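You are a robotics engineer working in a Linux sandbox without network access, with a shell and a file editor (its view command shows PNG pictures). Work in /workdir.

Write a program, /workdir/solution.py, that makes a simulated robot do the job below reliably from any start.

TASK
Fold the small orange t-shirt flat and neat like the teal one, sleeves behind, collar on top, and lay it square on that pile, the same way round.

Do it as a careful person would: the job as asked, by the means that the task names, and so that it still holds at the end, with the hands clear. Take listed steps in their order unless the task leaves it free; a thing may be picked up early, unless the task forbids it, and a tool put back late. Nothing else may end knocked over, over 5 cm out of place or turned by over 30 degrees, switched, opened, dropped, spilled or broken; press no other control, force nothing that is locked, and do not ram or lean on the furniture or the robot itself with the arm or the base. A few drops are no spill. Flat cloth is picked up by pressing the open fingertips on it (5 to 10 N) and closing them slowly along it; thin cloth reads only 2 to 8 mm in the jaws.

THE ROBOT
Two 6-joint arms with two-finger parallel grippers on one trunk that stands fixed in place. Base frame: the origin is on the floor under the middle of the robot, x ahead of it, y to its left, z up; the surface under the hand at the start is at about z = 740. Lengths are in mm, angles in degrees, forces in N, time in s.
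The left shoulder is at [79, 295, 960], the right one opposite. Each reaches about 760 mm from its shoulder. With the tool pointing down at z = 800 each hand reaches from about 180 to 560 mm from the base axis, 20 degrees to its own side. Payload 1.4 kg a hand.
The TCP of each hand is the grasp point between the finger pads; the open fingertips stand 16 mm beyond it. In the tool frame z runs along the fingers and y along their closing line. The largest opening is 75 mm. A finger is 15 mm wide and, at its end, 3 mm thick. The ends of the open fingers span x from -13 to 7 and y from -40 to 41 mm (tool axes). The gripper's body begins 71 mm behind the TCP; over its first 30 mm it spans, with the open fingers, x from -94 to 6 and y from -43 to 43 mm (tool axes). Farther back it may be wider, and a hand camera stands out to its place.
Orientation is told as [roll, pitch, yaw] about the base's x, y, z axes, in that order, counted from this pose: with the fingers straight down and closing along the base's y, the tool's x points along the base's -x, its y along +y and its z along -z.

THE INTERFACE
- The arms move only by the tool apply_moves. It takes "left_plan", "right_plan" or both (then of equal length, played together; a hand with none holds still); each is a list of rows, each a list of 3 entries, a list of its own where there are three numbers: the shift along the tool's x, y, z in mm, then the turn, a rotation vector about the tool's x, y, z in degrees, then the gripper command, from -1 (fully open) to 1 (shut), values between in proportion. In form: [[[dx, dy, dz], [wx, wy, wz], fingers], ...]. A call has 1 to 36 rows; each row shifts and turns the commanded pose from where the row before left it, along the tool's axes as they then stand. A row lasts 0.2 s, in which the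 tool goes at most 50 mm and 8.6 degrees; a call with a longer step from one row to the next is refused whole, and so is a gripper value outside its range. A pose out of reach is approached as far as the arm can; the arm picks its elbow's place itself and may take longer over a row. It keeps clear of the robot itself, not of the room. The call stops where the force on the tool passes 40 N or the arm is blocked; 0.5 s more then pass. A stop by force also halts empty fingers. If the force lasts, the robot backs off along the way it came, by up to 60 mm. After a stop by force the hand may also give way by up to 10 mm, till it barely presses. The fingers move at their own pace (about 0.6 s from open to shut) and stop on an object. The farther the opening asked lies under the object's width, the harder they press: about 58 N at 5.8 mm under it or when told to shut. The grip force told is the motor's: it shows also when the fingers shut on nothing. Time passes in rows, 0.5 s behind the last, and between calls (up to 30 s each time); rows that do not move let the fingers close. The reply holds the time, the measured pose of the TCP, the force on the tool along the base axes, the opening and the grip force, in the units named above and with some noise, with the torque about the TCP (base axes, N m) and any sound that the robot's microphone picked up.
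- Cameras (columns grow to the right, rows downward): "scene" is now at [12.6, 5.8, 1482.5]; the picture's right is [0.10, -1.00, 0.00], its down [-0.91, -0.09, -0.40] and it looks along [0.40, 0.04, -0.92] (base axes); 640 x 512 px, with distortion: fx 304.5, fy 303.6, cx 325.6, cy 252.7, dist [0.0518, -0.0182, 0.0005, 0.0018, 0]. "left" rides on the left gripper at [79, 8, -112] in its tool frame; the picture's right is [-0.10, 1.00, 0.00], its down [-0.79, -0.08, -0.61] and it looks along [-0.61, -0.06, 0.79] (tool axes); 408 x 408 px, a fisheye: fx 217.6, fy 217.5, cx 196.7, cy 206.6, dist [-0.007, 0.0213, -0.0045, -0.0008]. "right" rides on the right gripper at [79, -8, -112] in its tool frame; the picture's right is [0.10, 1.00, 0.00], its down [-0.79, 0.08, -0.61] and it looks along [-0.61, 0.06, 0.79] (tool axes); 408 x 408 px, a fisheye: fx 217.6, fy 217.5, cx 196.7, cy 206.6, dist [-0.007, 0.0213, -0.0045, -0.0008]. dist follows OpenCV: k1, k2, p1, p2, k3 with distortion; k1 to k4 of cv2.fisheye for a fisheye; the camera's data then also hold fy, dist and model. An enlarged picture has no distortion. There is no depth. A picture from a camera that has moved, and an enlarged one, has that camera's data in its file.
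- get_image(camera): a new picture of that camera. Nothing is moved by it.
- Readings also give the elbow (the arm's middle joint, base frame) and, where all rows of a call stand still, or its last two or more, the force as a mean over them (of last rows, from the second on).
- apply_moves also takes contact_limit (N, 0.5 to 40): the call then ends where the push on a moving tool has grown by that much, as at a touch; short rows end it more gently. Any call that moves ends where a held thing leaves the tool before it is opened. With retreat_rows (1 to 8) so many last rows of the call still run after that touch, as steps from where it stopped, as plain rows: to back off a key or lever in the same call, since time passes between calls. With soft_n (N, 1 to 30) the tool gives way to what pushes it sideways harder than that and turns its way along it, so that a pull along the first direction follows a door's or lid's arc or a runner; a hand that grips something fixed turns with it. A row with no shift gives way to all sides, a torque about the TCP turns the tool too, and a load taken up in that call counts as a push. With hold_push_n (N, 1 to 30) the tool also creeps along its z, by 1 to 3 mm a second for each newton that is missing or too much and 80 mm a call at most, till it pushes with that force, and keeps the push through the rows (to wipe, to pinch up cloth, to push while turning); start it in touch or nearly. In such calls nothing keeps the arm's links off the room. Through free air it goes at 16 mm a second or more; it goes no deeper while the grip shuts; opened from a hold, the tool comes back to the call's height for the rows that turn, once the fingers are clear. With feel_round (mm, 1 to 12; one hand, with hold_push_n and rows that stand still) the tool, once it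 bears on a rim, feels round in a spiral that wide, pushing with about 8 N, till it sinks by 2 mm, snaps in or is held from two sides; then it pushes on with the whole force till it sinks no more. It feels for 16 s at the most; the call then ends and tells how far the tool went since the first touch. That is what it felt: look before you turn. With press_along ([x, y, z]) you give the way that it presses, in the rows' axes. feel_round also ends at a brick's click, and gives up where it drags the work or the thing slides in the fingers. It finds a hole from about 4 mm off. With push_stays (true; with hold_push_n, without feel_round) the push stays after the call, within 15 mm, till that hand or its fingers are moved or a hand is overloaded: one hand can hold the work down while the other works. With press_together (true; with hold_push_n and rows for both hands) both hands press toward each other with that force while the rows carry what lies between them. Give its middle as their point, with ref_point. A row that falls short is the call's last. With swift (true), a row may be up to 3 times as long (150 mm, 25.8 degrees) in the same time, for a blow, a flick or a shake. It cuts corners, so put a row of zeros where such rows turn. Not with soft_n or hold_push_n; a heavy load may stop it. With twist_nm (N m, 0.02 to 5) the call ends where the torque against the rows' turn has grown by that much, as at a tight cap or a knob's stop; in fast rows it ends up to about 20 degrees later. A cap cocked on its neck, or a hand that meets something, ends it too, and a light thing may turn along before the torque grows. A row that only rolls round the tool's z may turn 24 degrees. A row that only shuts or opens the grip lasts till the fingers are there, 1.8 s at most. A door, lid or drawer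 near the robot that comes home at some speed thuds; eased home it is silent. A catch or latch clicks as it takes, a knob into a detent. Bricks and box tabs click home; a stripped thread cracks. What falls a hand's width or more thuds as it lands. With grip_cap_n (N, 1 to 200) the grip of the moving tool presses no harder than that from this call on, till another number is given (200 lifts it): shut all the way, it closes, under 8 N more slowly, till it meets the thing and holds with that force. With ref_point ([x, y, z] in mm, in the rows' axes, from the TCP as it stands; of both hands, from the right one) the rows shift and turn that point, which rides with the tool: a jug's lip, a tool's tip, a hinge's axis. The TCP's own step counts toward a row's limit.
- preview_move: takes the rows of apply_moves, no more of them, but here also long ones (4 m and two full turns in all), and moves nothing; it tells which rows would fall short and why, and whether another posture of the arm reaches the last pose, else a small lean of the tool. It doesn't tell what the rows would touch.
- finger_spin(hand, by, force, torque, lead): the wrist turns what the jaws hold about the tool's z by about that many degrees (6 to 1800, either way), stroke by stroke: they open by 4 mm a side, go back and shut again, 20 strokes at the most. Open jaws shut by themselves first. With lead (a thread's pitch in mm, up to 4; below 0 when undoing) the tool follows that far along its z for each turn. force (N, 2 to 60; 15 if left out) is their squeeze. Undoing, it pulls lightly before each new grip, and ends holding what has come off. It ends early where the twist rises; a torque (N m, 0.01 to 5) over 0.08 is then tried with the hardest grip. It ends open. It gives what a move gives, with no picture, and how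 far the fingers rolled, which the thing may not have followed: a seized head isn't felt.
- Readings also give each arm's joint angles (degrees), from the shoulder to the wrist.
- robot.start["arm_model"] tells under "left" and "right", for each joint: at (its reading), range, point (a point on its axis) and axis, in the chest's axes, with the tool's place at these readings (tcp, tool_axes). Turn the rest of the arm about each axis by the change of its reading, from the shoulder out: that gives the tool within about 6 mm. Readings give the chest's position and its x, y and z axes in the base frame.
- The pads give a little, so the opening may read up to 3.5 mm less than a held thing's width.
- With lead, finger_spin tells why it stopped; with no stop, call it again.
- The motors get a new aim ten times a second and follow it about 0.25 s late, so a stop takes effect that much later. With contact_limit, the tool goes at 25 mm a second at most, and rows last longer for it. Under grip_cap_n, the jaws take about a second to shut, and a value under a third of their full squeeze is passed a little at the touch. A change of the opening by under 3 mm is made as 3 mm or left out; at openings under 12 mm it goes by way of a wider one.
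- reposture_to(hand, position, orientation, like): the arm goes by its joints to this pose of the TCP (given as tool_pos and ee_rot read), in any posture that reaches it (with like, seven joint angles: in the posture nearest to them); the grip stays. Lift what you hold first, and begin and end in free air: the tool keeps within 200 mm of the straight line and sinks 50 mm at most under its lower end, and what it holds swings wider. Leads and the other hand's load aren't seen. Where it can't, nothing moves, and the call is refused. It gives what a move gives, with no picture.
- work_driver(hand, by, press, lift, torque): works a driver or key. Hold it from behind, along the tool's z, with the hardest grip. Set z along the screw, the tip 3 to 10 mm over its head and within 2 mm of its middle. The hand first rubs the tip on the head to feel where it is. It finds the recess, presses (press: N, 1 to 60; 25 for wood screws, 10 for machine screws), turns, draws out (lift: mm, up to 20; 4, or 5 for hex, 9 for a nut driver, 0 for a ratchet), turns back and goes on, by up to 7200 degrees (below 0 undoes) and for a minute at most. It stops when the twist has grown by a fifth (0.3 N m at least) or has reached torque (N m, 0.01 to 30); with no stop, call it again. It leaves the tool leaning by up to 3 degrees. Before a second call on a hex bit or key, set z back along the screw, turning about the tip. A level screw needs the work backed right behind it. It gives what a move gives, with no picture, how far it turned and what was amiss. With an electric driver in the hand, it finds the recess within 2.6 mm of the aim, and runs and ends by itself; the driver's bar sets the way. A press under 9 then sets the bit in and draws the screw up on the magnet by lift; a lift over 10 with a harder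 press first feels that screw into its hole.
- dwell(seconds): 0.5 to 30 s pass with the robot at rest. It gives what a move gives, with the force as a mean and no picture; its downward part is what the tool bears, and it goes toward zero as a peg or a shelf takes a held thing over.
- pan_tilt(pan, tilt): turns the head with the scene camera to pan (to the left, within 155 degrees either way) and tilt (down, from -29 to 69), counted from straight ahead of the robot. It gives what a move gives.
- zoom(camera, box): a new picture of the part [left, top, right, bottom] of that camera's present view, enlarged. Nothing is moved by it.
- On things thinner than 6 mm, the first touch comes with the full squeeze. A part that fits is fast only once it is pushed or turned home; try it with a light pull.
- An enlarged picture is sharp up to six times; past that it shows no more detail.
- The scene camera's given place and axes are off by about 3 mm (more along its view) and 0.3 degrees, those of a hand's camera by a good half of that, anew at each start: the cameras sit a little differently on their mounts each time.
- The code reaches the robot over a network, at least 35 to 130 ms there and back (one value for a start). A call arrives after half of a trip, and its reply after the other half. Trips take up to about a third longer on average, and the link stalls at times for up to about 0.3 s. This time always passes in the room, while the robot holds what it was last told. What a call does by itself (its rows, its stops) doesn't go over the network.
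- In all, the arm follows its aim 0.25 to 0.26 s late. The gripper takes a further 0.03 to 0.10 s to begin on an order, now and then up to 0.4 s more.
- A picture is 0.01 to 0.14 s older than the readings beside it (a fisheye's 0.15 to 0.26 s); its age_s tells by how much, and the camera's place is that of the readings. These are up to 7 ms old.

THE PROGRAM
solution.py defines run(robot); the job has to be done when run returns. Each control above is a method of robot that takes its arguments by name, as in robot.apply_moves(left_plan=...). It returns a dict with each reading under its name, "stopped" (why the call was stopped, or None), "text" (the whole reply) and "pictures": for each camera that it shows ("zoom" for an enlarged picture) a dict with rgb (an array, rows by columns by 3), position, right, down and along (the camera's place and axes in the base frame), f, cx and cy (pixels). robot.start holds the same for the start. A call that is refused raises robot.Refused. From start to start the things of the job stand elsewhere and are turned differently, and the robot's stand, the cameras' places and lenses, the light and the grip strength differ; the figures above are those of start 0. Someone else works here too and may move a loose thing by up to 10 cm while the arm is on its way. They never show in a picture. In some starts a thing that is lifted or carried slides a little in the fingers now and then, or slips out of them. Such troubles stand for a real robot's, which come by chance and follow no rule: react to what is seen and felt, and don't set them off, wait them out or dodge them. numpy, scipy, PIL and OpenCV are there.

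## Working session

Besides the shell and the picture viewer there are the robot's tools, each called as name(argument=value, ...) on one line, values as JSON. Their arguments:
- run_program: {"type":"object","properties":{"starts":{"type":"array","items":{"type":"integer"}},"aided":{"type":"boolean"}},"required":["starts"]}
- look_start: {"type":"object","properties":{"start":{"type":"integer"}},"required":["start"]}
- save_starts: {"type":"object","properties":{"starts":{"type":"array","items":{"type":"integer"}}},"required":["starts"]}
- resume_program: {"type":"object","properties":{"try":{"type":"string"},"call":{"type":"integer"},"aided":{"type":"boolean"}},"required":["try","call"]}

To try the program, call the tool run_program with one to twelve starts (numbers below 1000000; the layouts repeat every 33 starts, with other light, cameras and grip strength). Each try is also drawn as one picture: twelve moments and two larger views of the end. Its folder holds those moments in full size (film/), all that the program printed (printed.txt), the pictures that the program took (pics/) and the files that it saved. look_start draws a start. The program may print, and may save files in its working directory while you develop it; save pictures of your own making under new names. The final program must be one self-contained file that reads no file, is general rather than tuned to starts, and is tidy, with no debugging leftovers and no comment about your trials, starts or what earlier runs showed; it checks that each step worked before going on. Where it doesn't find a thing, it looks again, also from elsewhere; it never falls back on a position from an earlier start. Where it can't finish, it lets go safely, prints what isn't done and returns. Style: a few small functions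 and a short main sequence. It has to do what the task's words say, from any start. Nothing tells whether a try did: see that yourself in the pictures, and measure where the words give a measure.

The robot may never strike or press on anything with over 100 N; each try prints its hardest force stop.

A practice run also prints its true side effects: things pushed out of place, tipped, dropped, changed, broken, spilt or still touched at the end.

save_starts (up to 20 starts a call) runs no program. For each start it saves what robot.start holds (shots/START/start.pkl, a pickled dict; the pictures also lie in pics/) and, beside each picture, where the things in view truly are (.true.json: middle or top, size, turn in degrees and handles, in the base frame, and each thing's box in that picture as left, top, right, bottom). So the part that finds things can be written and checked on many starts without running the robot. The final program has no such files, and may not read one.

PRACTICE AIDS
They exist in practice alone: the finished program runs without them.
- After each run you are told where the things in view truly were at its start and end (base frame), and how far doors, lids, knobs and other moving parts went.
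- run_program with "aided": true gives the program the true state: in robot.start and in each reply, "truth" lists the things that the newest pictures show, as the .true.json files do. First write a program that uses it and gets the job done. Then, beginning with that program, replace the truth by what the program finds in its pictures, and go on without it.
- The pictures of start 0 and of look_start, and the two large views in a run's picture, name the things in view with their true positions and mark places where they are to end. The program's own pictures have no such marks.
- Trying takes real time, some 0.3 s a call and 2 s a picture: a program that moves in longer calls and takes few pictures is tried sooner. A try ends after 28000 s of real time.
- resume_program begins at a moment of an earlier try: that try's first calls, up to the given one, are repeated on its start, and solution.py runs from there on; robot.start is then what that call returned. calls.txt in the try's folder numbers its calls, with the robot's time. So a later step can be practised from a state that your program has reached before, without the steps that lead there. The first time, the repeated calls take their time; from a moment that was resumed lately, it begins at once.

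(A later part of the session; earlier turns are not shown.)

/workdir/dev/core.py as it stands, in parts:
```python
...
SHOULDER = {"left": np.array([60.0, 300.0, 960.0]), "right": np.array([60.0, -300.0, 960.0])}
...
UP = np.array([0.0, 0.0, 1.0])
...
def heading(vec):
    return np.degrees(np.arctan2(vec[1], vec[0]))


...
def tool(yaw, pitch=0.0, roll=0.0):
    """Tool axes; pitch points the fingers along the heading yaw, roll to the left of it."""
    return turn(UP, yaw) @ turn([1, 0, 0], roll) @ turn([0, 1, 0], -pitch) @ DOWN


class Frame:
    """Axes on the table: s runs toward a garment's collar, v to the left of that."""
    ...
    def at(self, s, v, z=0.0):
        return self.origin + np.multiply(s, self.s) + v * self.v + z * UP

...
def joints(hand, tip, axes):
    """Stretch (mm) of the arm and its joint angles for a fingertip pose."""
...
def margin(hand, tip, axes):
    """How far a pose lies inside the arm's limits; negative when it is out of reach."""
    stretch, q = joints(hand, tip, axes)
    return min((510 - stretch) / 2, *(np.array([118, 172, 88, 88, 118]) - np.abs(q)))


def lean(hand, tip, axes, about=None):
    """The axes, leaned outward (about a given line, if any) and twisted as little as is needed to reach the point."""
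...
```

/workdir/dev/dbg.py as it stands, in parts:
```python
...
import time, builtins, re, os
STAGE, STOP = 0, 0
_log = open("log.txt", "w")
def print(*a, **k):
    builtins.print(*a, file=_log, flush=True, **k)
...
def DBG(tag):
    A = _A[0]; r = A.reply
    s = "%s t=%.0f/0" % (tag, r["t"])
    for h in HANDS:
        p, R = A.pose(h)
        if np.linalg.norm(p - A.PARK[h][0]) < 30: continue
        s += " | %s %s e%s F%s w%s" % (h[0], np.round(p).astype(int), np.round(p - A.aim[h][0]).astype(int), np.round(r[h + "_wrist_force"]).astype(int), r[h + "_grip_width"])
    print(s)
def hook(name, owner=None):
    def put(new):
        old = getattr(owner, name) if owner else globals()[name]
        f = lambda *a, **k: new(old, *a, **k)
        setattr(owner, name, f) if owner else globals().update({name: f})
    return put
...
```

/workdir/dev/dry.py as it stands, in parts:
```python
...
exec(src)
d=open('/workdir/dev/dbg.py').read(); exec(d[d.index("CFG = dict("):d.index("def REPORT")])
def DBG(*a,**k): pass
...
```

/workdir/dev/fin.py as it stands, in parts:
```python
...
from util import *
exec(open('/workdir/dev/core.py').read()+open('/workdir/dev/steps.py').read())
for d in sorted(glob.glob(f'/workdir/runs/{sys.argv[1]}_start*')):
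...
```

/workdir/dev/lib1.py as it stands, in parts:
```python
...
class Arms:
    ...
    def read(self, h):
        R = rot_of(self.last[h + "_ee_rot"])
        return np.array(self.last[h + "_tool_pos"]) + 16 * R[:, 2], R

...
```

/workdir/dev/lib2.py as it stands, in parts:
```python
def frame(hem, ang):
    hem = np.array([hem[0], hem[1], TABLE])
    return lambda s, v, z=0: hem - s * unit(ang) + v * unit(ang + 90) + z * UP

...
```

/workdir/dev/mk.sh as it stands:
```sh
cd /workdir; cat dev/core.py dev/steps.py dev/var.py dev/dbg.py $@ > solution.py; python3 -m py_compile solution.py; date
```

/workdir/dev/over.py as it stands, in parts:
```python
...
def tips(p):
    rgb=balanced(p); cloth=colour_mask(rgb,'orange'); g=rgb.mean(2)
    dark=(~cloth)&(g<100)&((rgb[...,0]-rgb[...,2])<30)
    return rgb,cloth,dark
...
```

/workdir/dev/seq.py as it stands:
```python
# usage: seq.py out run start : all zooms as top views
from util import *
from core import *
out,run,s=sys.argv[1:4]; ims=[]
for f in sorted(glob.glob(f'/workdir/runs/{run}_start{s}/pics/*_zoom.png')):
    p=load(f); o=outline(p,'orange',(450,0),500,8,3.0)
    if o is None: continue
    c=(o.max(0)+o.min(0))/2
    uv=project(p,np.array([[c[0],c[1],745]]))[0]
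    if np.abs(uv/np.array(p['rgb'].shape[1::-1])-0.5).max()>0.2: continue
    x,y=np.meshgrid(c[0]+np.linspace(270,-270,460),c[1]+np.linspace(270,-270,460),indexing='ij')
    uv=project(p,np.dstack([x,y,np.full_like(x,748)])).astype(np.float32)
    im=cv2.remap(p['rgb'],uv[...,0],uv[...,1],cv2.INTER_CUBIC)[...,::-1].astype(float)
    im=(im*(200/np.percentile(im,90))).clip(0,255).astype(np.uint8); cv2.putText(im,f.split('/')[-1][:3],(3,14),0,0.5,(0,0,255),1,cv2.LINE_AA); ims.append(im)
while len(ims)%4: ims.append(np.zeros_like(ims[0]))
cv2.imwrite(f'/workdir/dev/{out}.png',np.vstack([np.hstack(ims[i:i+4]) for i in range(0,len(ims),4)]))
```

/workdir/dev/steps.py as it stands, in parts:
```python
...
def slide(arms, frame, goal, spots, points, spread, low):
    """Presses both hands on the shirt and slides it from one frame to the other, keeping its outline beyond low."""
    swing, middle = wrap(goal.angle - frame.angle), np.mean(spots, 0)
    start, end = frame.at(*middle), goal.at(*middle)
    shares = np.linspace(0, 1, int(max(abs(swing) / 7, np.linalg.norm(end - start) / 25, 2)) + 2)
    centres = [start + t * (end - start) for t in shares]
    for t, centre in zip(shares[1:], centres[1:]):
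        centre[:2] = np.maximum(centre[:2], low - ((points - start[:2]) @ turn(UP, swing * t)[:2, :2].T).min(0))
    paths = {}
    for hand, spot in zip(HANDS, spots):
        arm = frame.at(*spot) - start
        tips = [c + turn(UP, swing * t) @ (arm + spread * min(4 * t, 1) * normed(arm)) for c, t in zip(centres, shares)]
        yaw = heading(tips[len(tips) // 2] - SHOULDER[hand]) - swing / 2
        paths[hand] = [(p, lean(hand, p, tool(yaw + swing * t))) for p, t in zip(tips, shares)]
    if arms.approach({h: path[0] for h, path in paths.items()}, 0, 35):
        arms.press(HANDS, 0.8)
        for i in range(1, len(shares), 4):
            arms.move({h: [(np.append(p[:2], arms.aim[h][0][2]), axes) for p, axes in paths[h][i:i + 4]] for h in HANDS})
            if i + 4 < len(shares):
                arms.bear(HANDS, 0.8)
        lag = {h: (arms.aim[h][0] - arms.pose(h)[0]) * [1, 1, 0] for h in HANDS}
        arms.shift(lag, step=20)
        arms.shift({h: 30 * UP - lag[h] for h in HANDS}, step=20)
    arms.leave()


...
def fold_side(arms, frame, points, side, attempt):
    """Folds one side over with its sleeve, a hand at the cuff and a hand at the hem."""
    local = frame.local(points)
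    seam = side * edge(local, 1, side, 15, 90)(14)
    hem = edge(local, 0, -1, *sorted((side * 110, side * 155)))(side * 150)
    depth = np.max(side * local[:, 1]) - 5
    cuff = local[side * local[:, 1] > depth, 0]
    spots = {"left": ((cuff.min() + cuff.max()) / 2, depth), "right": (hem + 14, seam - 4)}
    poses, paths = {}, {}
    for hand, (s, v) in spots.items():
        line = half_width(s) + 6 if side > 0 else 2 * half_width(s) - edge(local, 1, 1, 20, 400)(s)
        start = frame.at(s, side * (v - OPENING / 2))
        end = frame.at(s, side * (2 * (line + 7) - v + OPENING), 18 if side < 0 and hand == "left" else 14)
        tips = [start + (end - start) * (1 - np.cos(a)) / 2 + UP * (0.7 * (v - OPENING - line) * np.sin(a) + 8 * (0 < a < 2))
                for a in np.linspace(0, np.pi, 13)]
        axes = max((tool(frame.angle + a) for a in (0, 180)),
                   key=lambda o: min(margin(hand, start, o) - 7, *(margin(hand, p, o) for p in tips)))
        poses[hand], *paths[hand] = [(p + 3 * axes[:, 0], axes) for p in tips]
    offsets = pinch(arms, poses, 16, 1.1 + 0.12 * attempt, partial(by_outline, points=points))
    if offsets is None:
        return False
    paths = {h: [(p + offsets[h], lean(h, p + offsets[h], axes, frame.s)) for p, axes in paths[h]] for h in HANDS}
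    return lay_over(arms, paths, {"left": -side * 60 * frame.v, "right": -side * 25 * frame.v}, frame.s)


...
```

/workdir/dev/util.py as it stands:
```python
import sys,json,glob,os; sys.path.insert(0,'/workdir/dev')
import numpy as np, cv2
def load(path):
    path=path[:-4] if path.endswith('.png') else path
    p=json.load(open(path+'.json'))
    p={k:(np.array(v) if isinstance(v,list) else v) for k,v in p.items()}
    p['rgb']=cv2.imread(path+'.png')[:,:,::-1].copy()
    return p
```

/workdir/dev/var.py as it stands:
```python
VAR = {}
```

View /workdir/dev/o1.png

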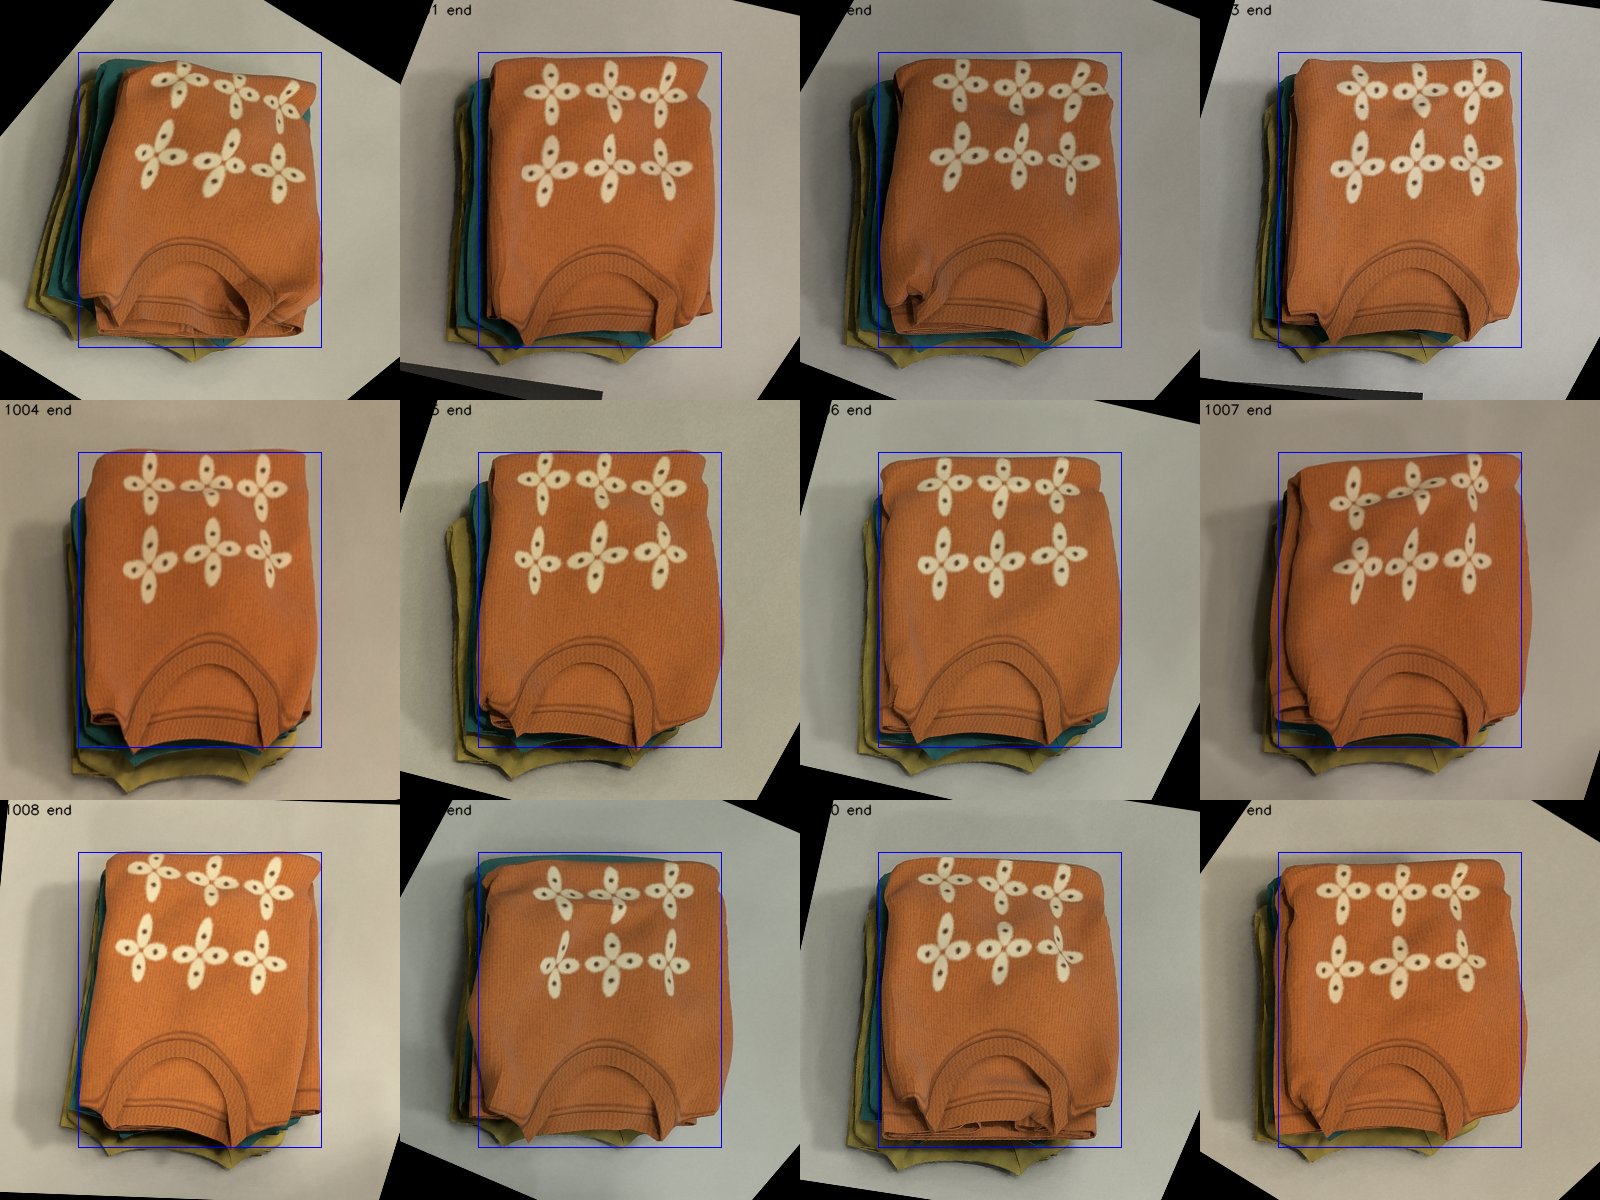

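```bash
cd /workdir/dev; cat first.py; cat top.py; cat strips.py; python3 seq.py o2 077 1000; python3 seq.py o3 077 1009
```

```text
# usage: first.py out runs : the shirt after the first fold
from util import *
from core import *
import re
out=sys.argv[1]; ims=[]
for run in sys.argv[2].split(','):
  for d in sorted(glob.glob(f'/workdir/runs/{run}_start*'),key=lambda d:int(d.split('start')[-1])):
    last=None
    for f in sorted(glob.glob(d+'/pics/*_zoom.png')):
        p=load(f); o=outline(p,'orange',(450,50),400,4,3.0)
        if o is None: continue
        e=np.ptp(o,axis=0)
        if 300<e[0]<400 and e[1]>400: last=(p,o); break
    if last is None: continue
    p,o=last; F,_=fit(pattern(v_high=83),o,[90])
    s,v=np.meshgrid(np.linspace(460,-10,470),np.linspace(108,-108,216),indexing='ij')
    P=F.origin+s[...,None]*F.s+v[...,None]*F.v+7*UP
    uv=project(p,P).astype(np.float32)
    im=cv2.remap(p['rgb'],uv[...,0],uv[...,1],cv2.INTER_CUBIC)[...,::-1].astype(float)
    im=(im*(200/np.percentile(im,90))).clip(0,255).astype(np.uint8)
    try: w=re.findall(r"lifted \[.*?w([\d.]+) .*?w([\d.]+)",open(d+'/log.txt').read())[:1]
    except: w=[]
    cv2.putText(im,d.split('start')[-1]+" "+" ".join("/".join(x) for x in w),(3,12),0,0.45,(255,0,0),1,cv2.LINE_AA); ims.append(im)
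while len(ims)%8: ims.append(np.zeros_like(ims[0]))
cv2.imwrite(f'/workdir/dev/{out}.png',np.vstack([np.hstack(ims[i:i+8]) for i in range(0,len(ims),8)]))
# offset of the collar from the hem half's middle after the collar fold
from util import *
from core import *
import re
from multiprocessing import Pool
num=lambda s:[float(x) for x in re.findall(r"-?\d+\.?\d*",s)]
def job(d):
    fs=sorted(glob.glob(d+'/pics/*_zoom.png')); P=[]; strip=None
    for f in fs:
        p=load(f); o=outline(p,'orange',(450,0),330,8,3.0)
        if o is None: continue
        e=np.ptp(o,axis=0); c=(o.max(0)+o.min(0))/2
        if e[0]>400 and e[1]<260: strip=p; so=o
        q=project(p,np.c_[o,np.full(len(o),754)])
        if q.min()<3 or (q.max(0)>np.array(p['rgb'].shape[1::-1])-4).any(): continue
        if strip and 150<e[0]<300 and 140<e[1]<260 and abs(c[1])<70: P.append(p)
    if len(P)<2: return None
    o=outline(P[0],'orange',(350,0),200,8); l=Frame((0,0),0).local(o); hem=edge(l,0,-1,-45,45)
    F=Frame((hem(0),0),-np.degrees(np.arctan(hem[1]))); l=F.local(o); mid=np.mean([edge(l,1,s,10,40)(25) for s in (1,-1)])
    o2=outline(P[1],'orange',(350,0),200,14); l2=F.local(o2)-[0,mid]
    a=l2[l2[:,1]>0]; b=l2[l2[:,1]<0]; a=a[a[:,0].argmin()]; b=b[b[:,0].argmin()]
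    L=open(d+'/log.txt').read().split("\n"); i=[k for k,x in enumerate(L) if x.startswith('trim')][-1]
    li=num(L[i-1].split('|',1)[1]); dr=num(L[i-1].split('t=')[0]); ov=num(L[i+1].split('|',1)[1]); fr=num([x for x in L[:i] if x.startswith('frame')][-1].split('gap')[0])
    S=Frame(fr[:2],fr[2]); sl=S.local(so+dr); g=S.local(np.array([li[:2],li[10:12]])); k=F.local(np.array([ov[:2],ov[10:12]])-dr)-[0,mid]
    ta=sl[sl[:,1]>0]; tb=sl[sl[:,1]<0]; c0=(ta[ta[:,0].argmax(),1]+tb[tb[:,0].argmax(),1])/2
    return "%s collar v %5.1f (tips %s %s) sides@60 %4.0f %4.0f crease v %4.0f| strip collar v %4.1f grab v %3.0f %3.0f | end v %3.0f %3.0f mid %4.1f s %3.0f %3.0f| w %.1f %.1f ez %d %d drift %s hem %.0f"%(d[-3:],(a[1]+b[1])/2,a.round(),b.round(),edge(l2,1,1,40,80)(60),edge(l2,1,-1,40,80)(60),(edge(l2,1,1,140,175)(160)+edge(l2,1,-1,140,175)(160))/2,c0,g[0,1],g[1,1],k[0,1],k[1,1],k[:,1].mean(),k[0,0],k[1,0],ov[9],ov[19],ov[5],ov[15],dr,F.angle)
if __name__=="__main__":
    for r in Pool(4).map(job,[d for r in sys.argv[1:] for d in sorted(glob.glob(f'/workdir/runs/{r}_start*'))]): print(r)
# usage: strips.py out runs : the strip before the collar fold
from util import *
from core import *
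import re
out=sys.argv[1]; ims=[]
for run in sys.argv[2].split(','):
  for d in sorted(glob.glob(f'/workdir/runs/{run}_start*'),key=lambda d:int(d.split('start')[-1])):
    last=None
    for f in sorted(glob.glob(d+'/pics/*_zoom.png')):
        p=load(f); o=outline(p,'orange',(450,0),330,8,3.0)
        if o is None: continue
        e=np.ptp(o,axis=0)
        if e[0]>400 and e[1]<260: last=(p,o); break
    if last is None: continue
    p,o=last; F,_=fit(pattern(-83,83),o,[0])
    s,v=np.meshgrid(np.linspace(460,-10,470),np.linspace(108,-108,216),indexing='ij')
    P=F.origin+s[...,None]*F.s+v[...,None]*F.v+7*UP
    uv=project(p,P).astype(np.float32)
    im=cv2.remap(p['rgb'],uv[...,0],uv[...,1],cv2.INTER_CUBIC)[...,::-1].astype(float)
    im=(im*(200/np.percentile(im,90))).clip(0,255).astype(np.uint8)
    try: w=re.findall(r"lifted \[.*?w([\d.]+) .*?w([\d.]+)",open(d+'/log.txt').read())[:2]
    except: w=[]
    cv2.putText(im,d.split('start')[-1]+" "+" ".join("/".join(x) for x in w),(3,12),0,0.45,(255,0,0),1,cv2.LINE_AA); ims.append(im)
while len(ims)%8: ims.append(np.zeros_like(ims[0]))
cv2.imwrite(f'/workdir/dev/{out}.png',np.vstack([np.hstack(ims[i:i+8]) for i in range(0,len(ims),8)]))
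```

View /workdir/dev/o2.png

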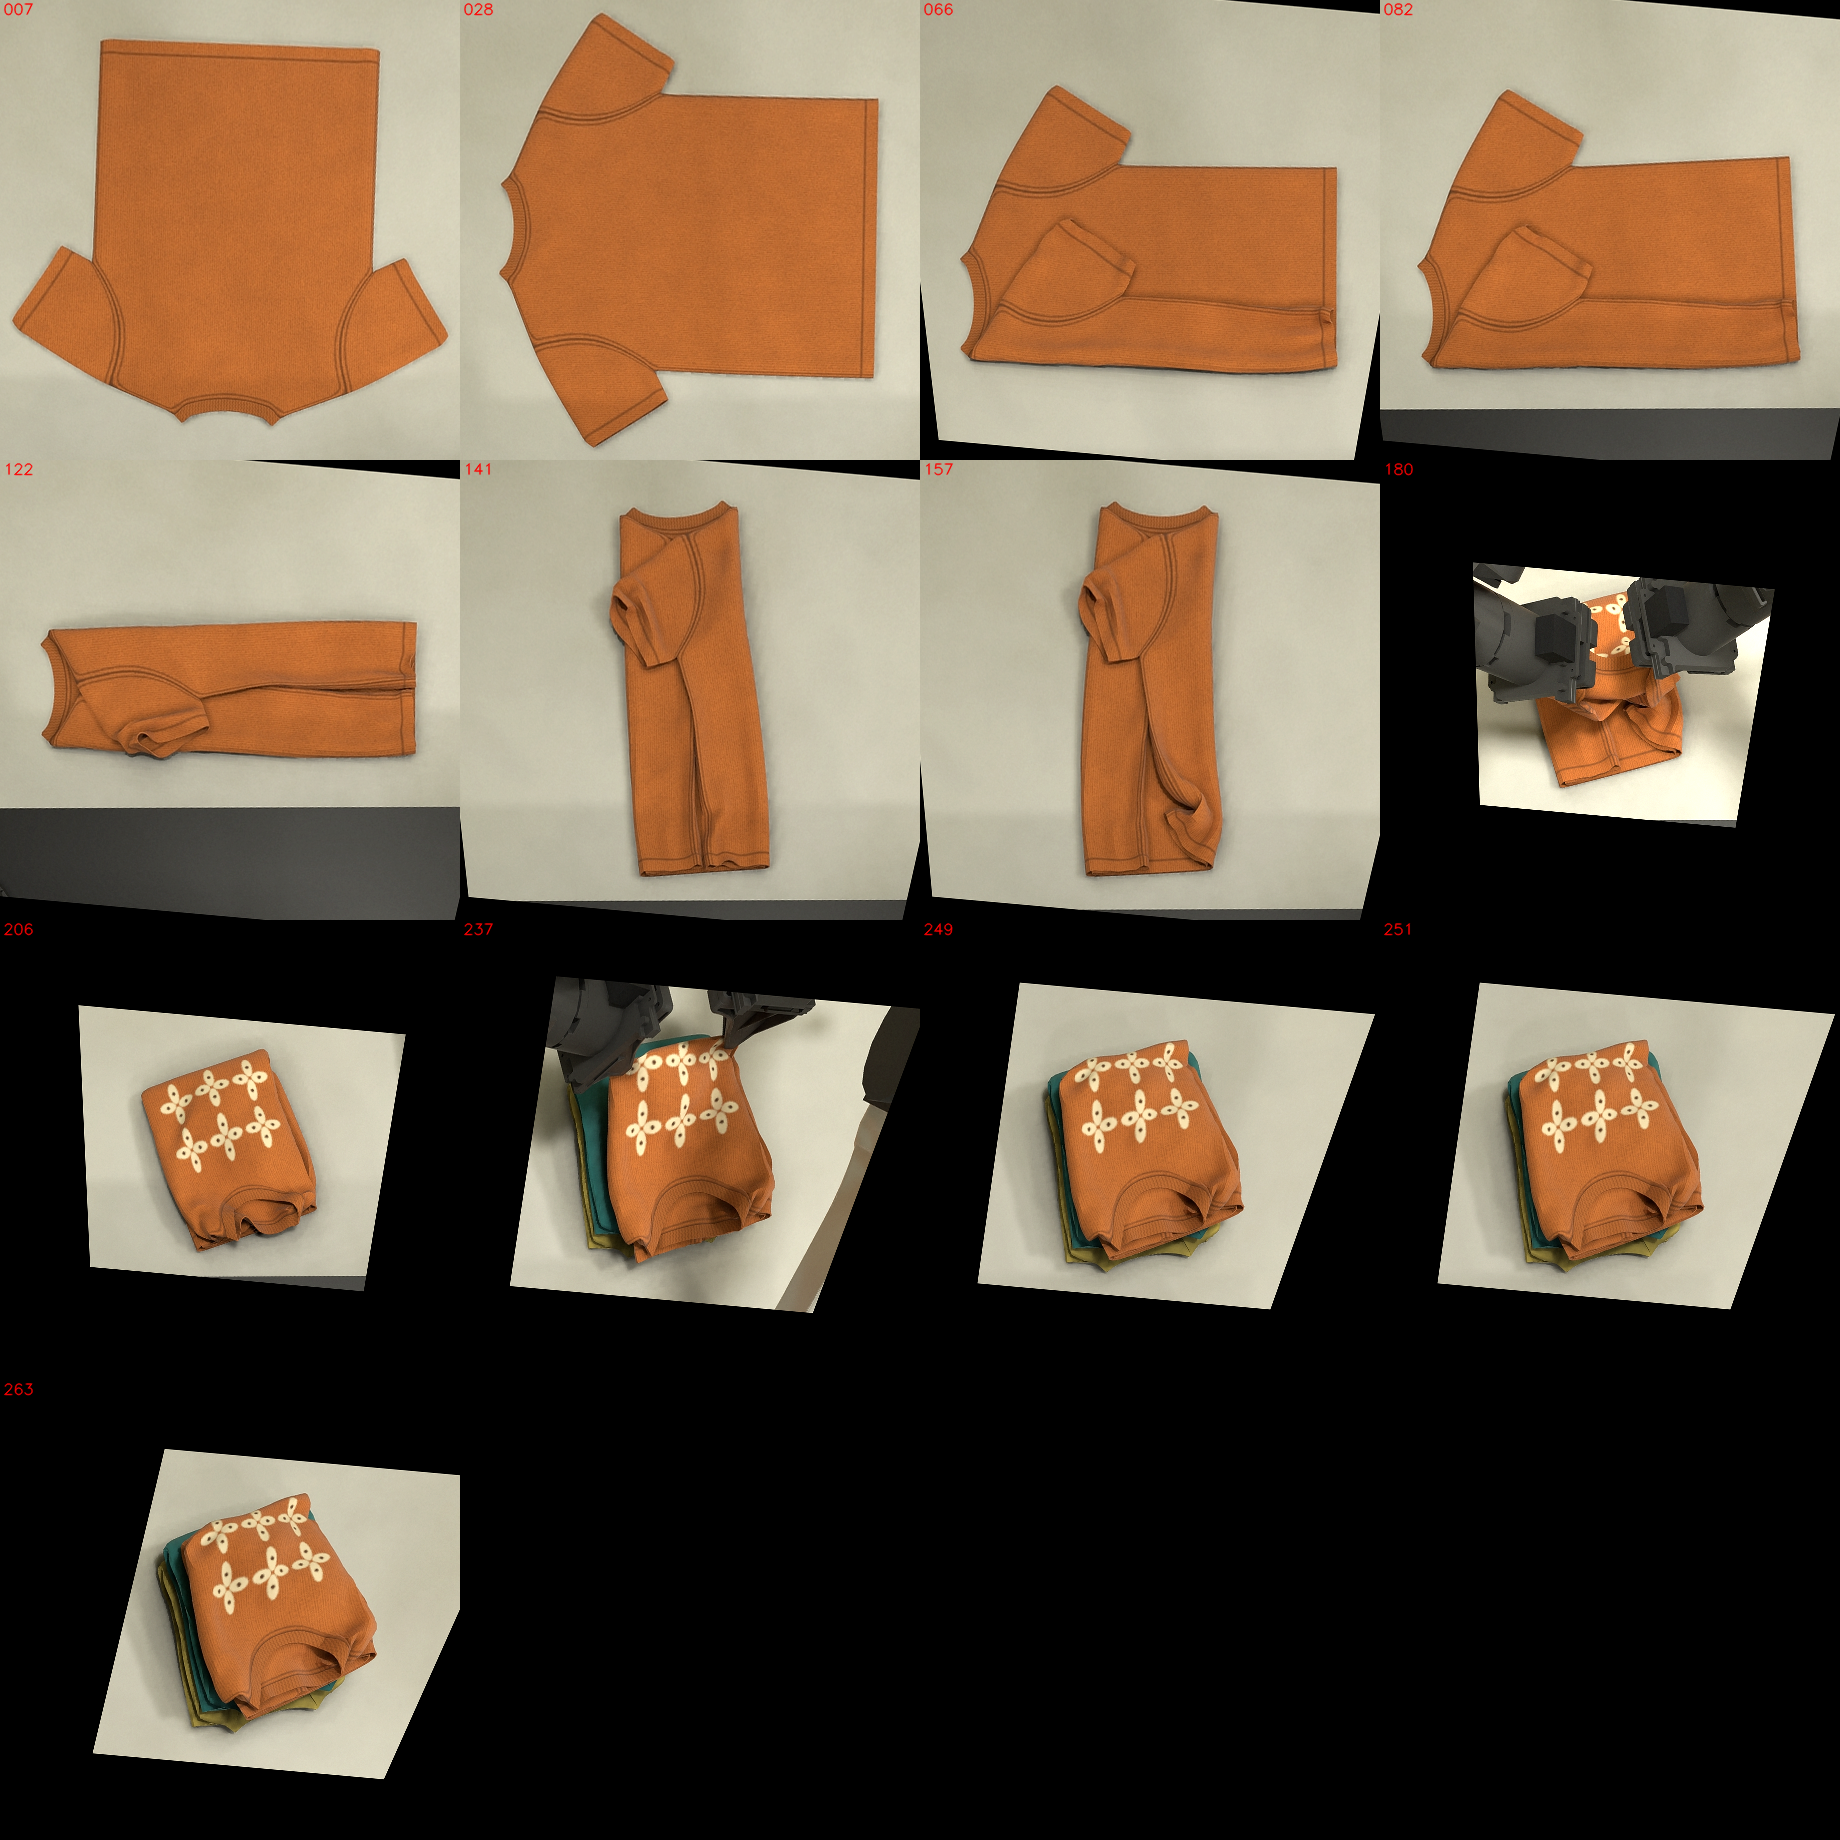

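```bash
cd /workdir/dev; python3 first.py o1 076,077; python3 strips.py o2 076,077; python3 - <<'E'
import glob,re,numpy as np
for d in sorted(sum((glob.glob(f'/workdir/runs/{r}_start*') for r in ('063','064','065','072','075','076')),[])):
    L=open(d+'/log.txt').read().split('\n'); st=0; F=[]
    for l in L:
        if l.startswith('over'): st+=1
        if l.startswith('frame') and st==2: F.append([round(float(x)) for x in re.findall(r'-?\d+\.?\d*',l)[:3]])
    if len(F)>1: print(d[-12:].replace('_start',':'),F[1:],end=' ; ')
E
```

```text
063:200 [[230, 2, 0]] ; 063:201 [[233, 4, 0]] ; 063:202 [[242, -14, 5]] ; 063:203 [[230, 16, -3]] ; 063:204 [[228, 8, 1]] ; 063:205 [[234, 1, 0]] ; 063:206 [[232, -2, 1]] ; 063:207 [[231, 3, 0]] ; 063:208 [[219, 4, 3]] ; 063:209 [[232, 0, 2]] ; 063:210 [[231, -1, 2]] ; 063:211 [[227, -1, 1]] ; 064:212 [[233, 1, 1]] ; 064:213 [[231, 9, 0]] ; 064:214 [[230, 5, 0]] ; 064:215 [[234, 2, 0]] ; 064:216 [[226, 12, -1]] ; 064:217 [[234, 4, 0]] ; 064:218 [[233, 4, 1]] ; 064:219 [[229, 1, 1]] ; 064:220 [[230, 10, -2]] ; 064:221 [[236, 18, -2]] ; 064:222 [[233, -4, 2]] ; 064:223 [[236, -2, 2]] ; 065:224 [[234, 1, 0]] ; 065:225 [[236, 5, 0]] ; 065:226 [[236, -3, 2]] ; 065:227 [[230, 7, 0]] ; 065:228 [[236, -7, 2]] ; 065:229 [[224, 17, -2]] ; 065:230 [[239, 3, 1]] ; 065:231 [[233, -1, 2]] ; 065:232 [[234, 5, 0]] ; 065:233 [[231, -1, 1]] ; 065:234 [[231, 5, -1]] ; 065:235 [[239, -15, 4], [247, -9, 3]] ; 072:213 [[225, 8, 0]] ; 072:217 [[234, 6, 0]] ; 072:226 [[234, -7, 3]] ; 072:228 [[235, -1, 2]] ; 072:230 [[234, -2, 2]] ; 072:235 [[240, -17, 4], [252, -10, 3]] ; 072:236 [[227, 12, 0]] ; 072:238 [[235, 2, 1]] ; 072:239 [[230, 5, 1]] ; 072:240 [[234, 4, 0]] ; 072:243 [[232, -1, 1], [246, 3, 0]] ; 075:213 [[230, 7, 0]] ; 075:226 [[234, -5, 2]] ;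 075:235 [[238, -17, 5]] ; 075:236 [[231, 13, 0]] ; 075:237 [[238, 11, -1]] ; 075:242 [[232, 1, 2], [246, 4, 0]] ; 075:244 [[233, 5, 1]] ; 075:245 [[233, 0, 1]] ; 075:247 [[230, 4, 0]] ; 075:251 [[233, 0, 1]] ; 075:253 [[226, 9, -2]] ; 076:226 [[234, -1, 2]] ; 076:236 [[225, 14, -2]] ; 076:241 [[222, -7, 10], [222, 6, -1]] ; 076:245 [[232, -1, 2]] ; 076:254 [[227, 9, 0]] ; 076:255 [[235, -4, 2]] ; 076:256 [[235, -1, 2]] ; 076:257 [[230, 2, 0]] ; 076:258 [[235, 1, 1]] ; 076:260 [[229, 10, 0]] ; 076:261 [[233, 0, 1]] ; 076:263 [[238, 0, 1]] ; 
```

View /workdir/dev/o1.png

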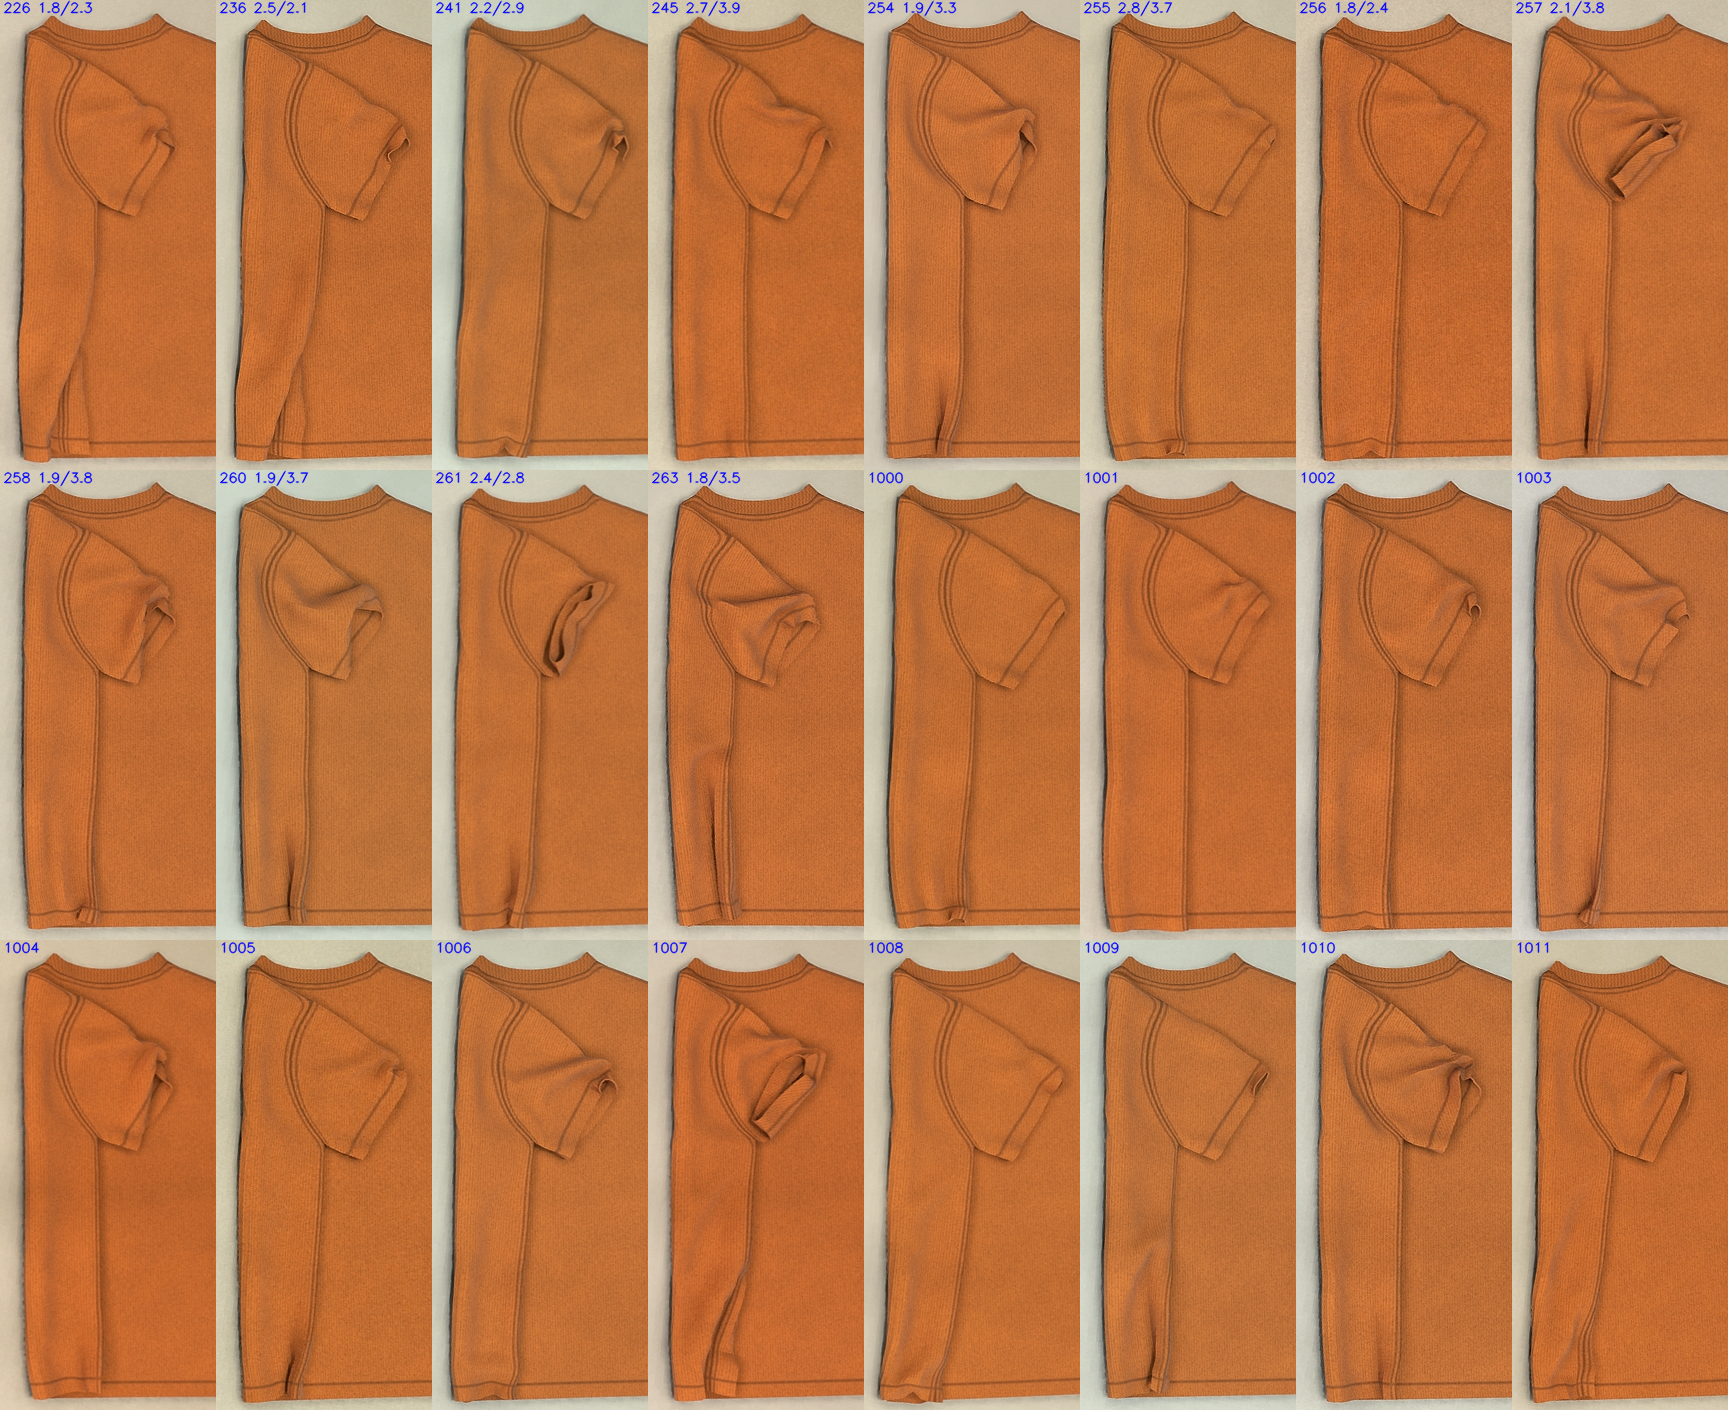

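View /workdir/dev/o2.png

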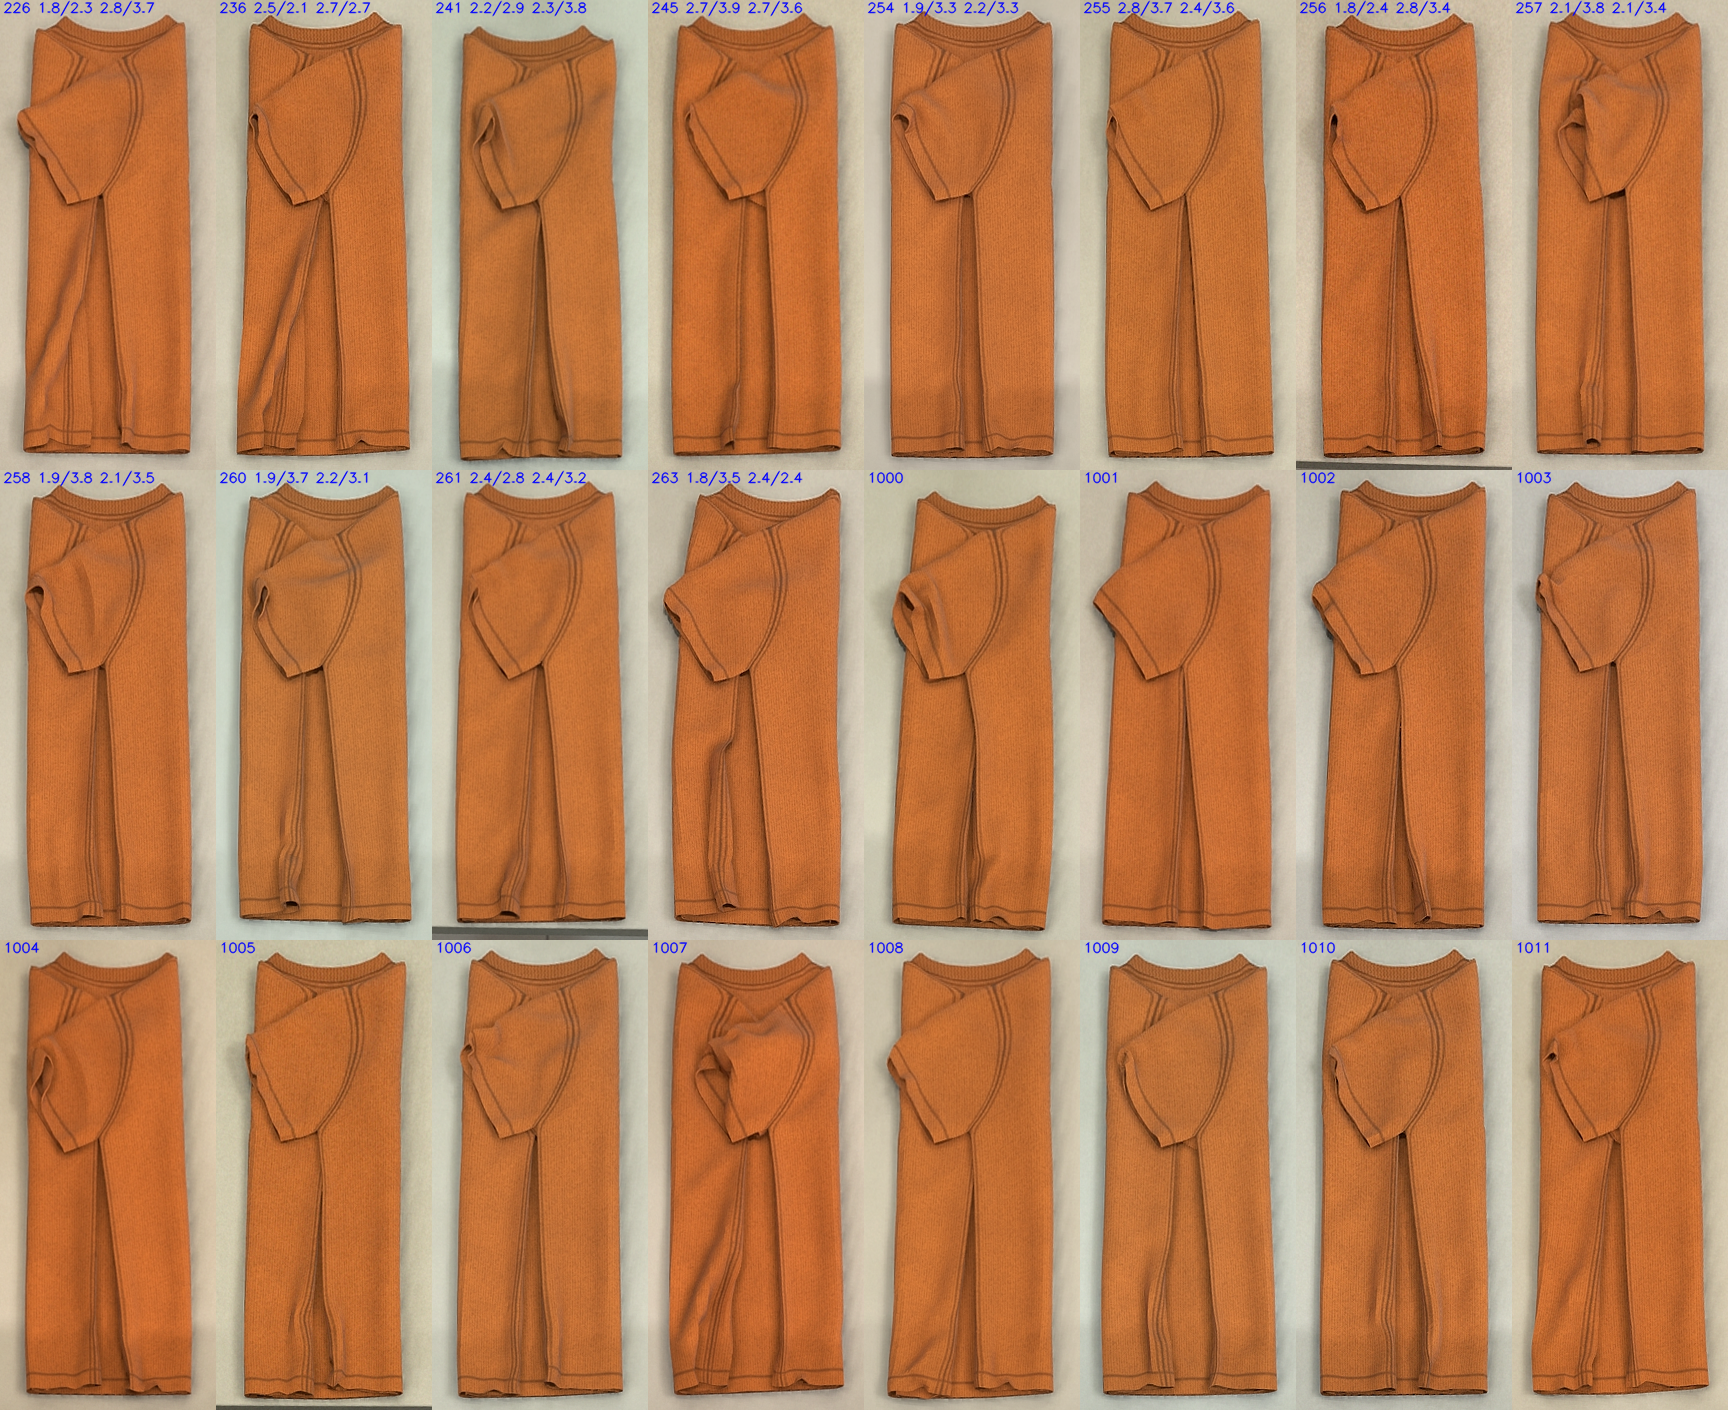

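```bash
cd /workdir/dev; python3 - <<'E'
exec(open('core.py').read())
for name,x,side,yaw in (('first',507,1,270),('first',530,1,270),('second',323,-1,90),('second',312,-1,90)):
  for y in (-155,-110):
    F=Frame((x,y),90); out=[]
    for w in (0,60,75,90):
        p=F.at(337,side*(-23-w),16); a=lean('left',p,tool(yaw),F.s); out.append((round(p[0]),round(margin('left',p,a)),round(np.degrees(np.arccos(-a[2,2]))),joints('left',p,a)[1].round()[[1,4]].tolist()))
    print(name,y,out)
E
python3 - <<'E'
s=open('/workdir/dev/steps.py').read()
a="        yaw = heading(tips[len(tips) // 2] - SHOULDER[hand]) - swing / 2\n"
assert a in s
s=s.replace(a,"        yaw = min(heading(tips[len(tips) // 2] - SHOULDER[hand]) + swing / 2, 0) - swing\n")
s=s.replace('{"left": -side * 60 * frame.v,','{"left": -side * CUFF * frame.v - DIP * UP,')
open('/workdir/dev/steps.py','w').write(s)
d=open('/workdir/dev/dbg.py').read()
d=d.replace("STAGE, STOP = 0, 0","STAGE, STOP = 0, 0\nCUFF, DIP = 60, 0")
open('/workdir/dev/dbg.py','w').write(d)
E
cat > exp_sides.py <<'E'
CUFF = 88
def fold_collar(arms, frame, points, attempt): return True
def stack(arms): pass
@hook("draw", Arms)
def _(old, self, *a, **k):
    r = old(self, *a, **k); DBG("drawn"); return r
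E
cd /workdir; bash dev/mk.sh dev/exp_sides.py
```

```text
first -155 [(530, 15, 0, [57.0, -71.0]), (590, 8, 10, [48.0, -72.0]), (605, 5, 12, [43.0, -73.0]), (620, 6, 16, [45.0, -73.0])]
first -110 [(530, 21, 0, [64.0, -76.0]), (590, 5, 6, [43.0, -77.0]), (605, 7, 10, [46.0, -77.0]), (620, 8, 14, [48.0, -78.0])]
first -155 [(553, 4, 0, [41.0, -72.0]), (613, 6, 14, [44.0, -73.0]), (628, 7, 18, [46.0, -73.0]), (643, 8, 22, [48.0, -74.0])]
first -110 [(553, 10, 0, [51.0, -77.0]), (613, 7, 12, [47.0, -78.0]), (628, 4, 14, [42.0, -78.0]), (643, 6, 18, [44.0, -78.0])]
second -155 [(300, 11, 0, [139.0, 107.0]), (240, 6, 0, [152.0, 112.0]), (225, 6, 0, [155.0, 112.0]), (210, 6, 0, [158.0, 112.0])]
second -110 [(300, 21, 0, [141.0, 97.0]), (240, 17, 0, [155.0, 99.0]), (225, 13, 0, [159.0, 100.0]), (210, 10, 0, [162.0, 101.0])]
second -155 [(289, 10, 0, [142.0, 108.0]), (229, 6, 0, [155.0, 112.0]), (214, 6, 0, [157.0, 112.0]), (199, 7, 0, [160.0, 111.0])]
second -110 [(289, 21, 0, [144.0, 97.0]), (229, 14, 0, [158.0, 100.0]), (214, 11, 0, [161.0, 101.0]), (199, 8, 0, [164.0, 102.0])]
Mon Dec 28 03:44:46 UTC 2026
```

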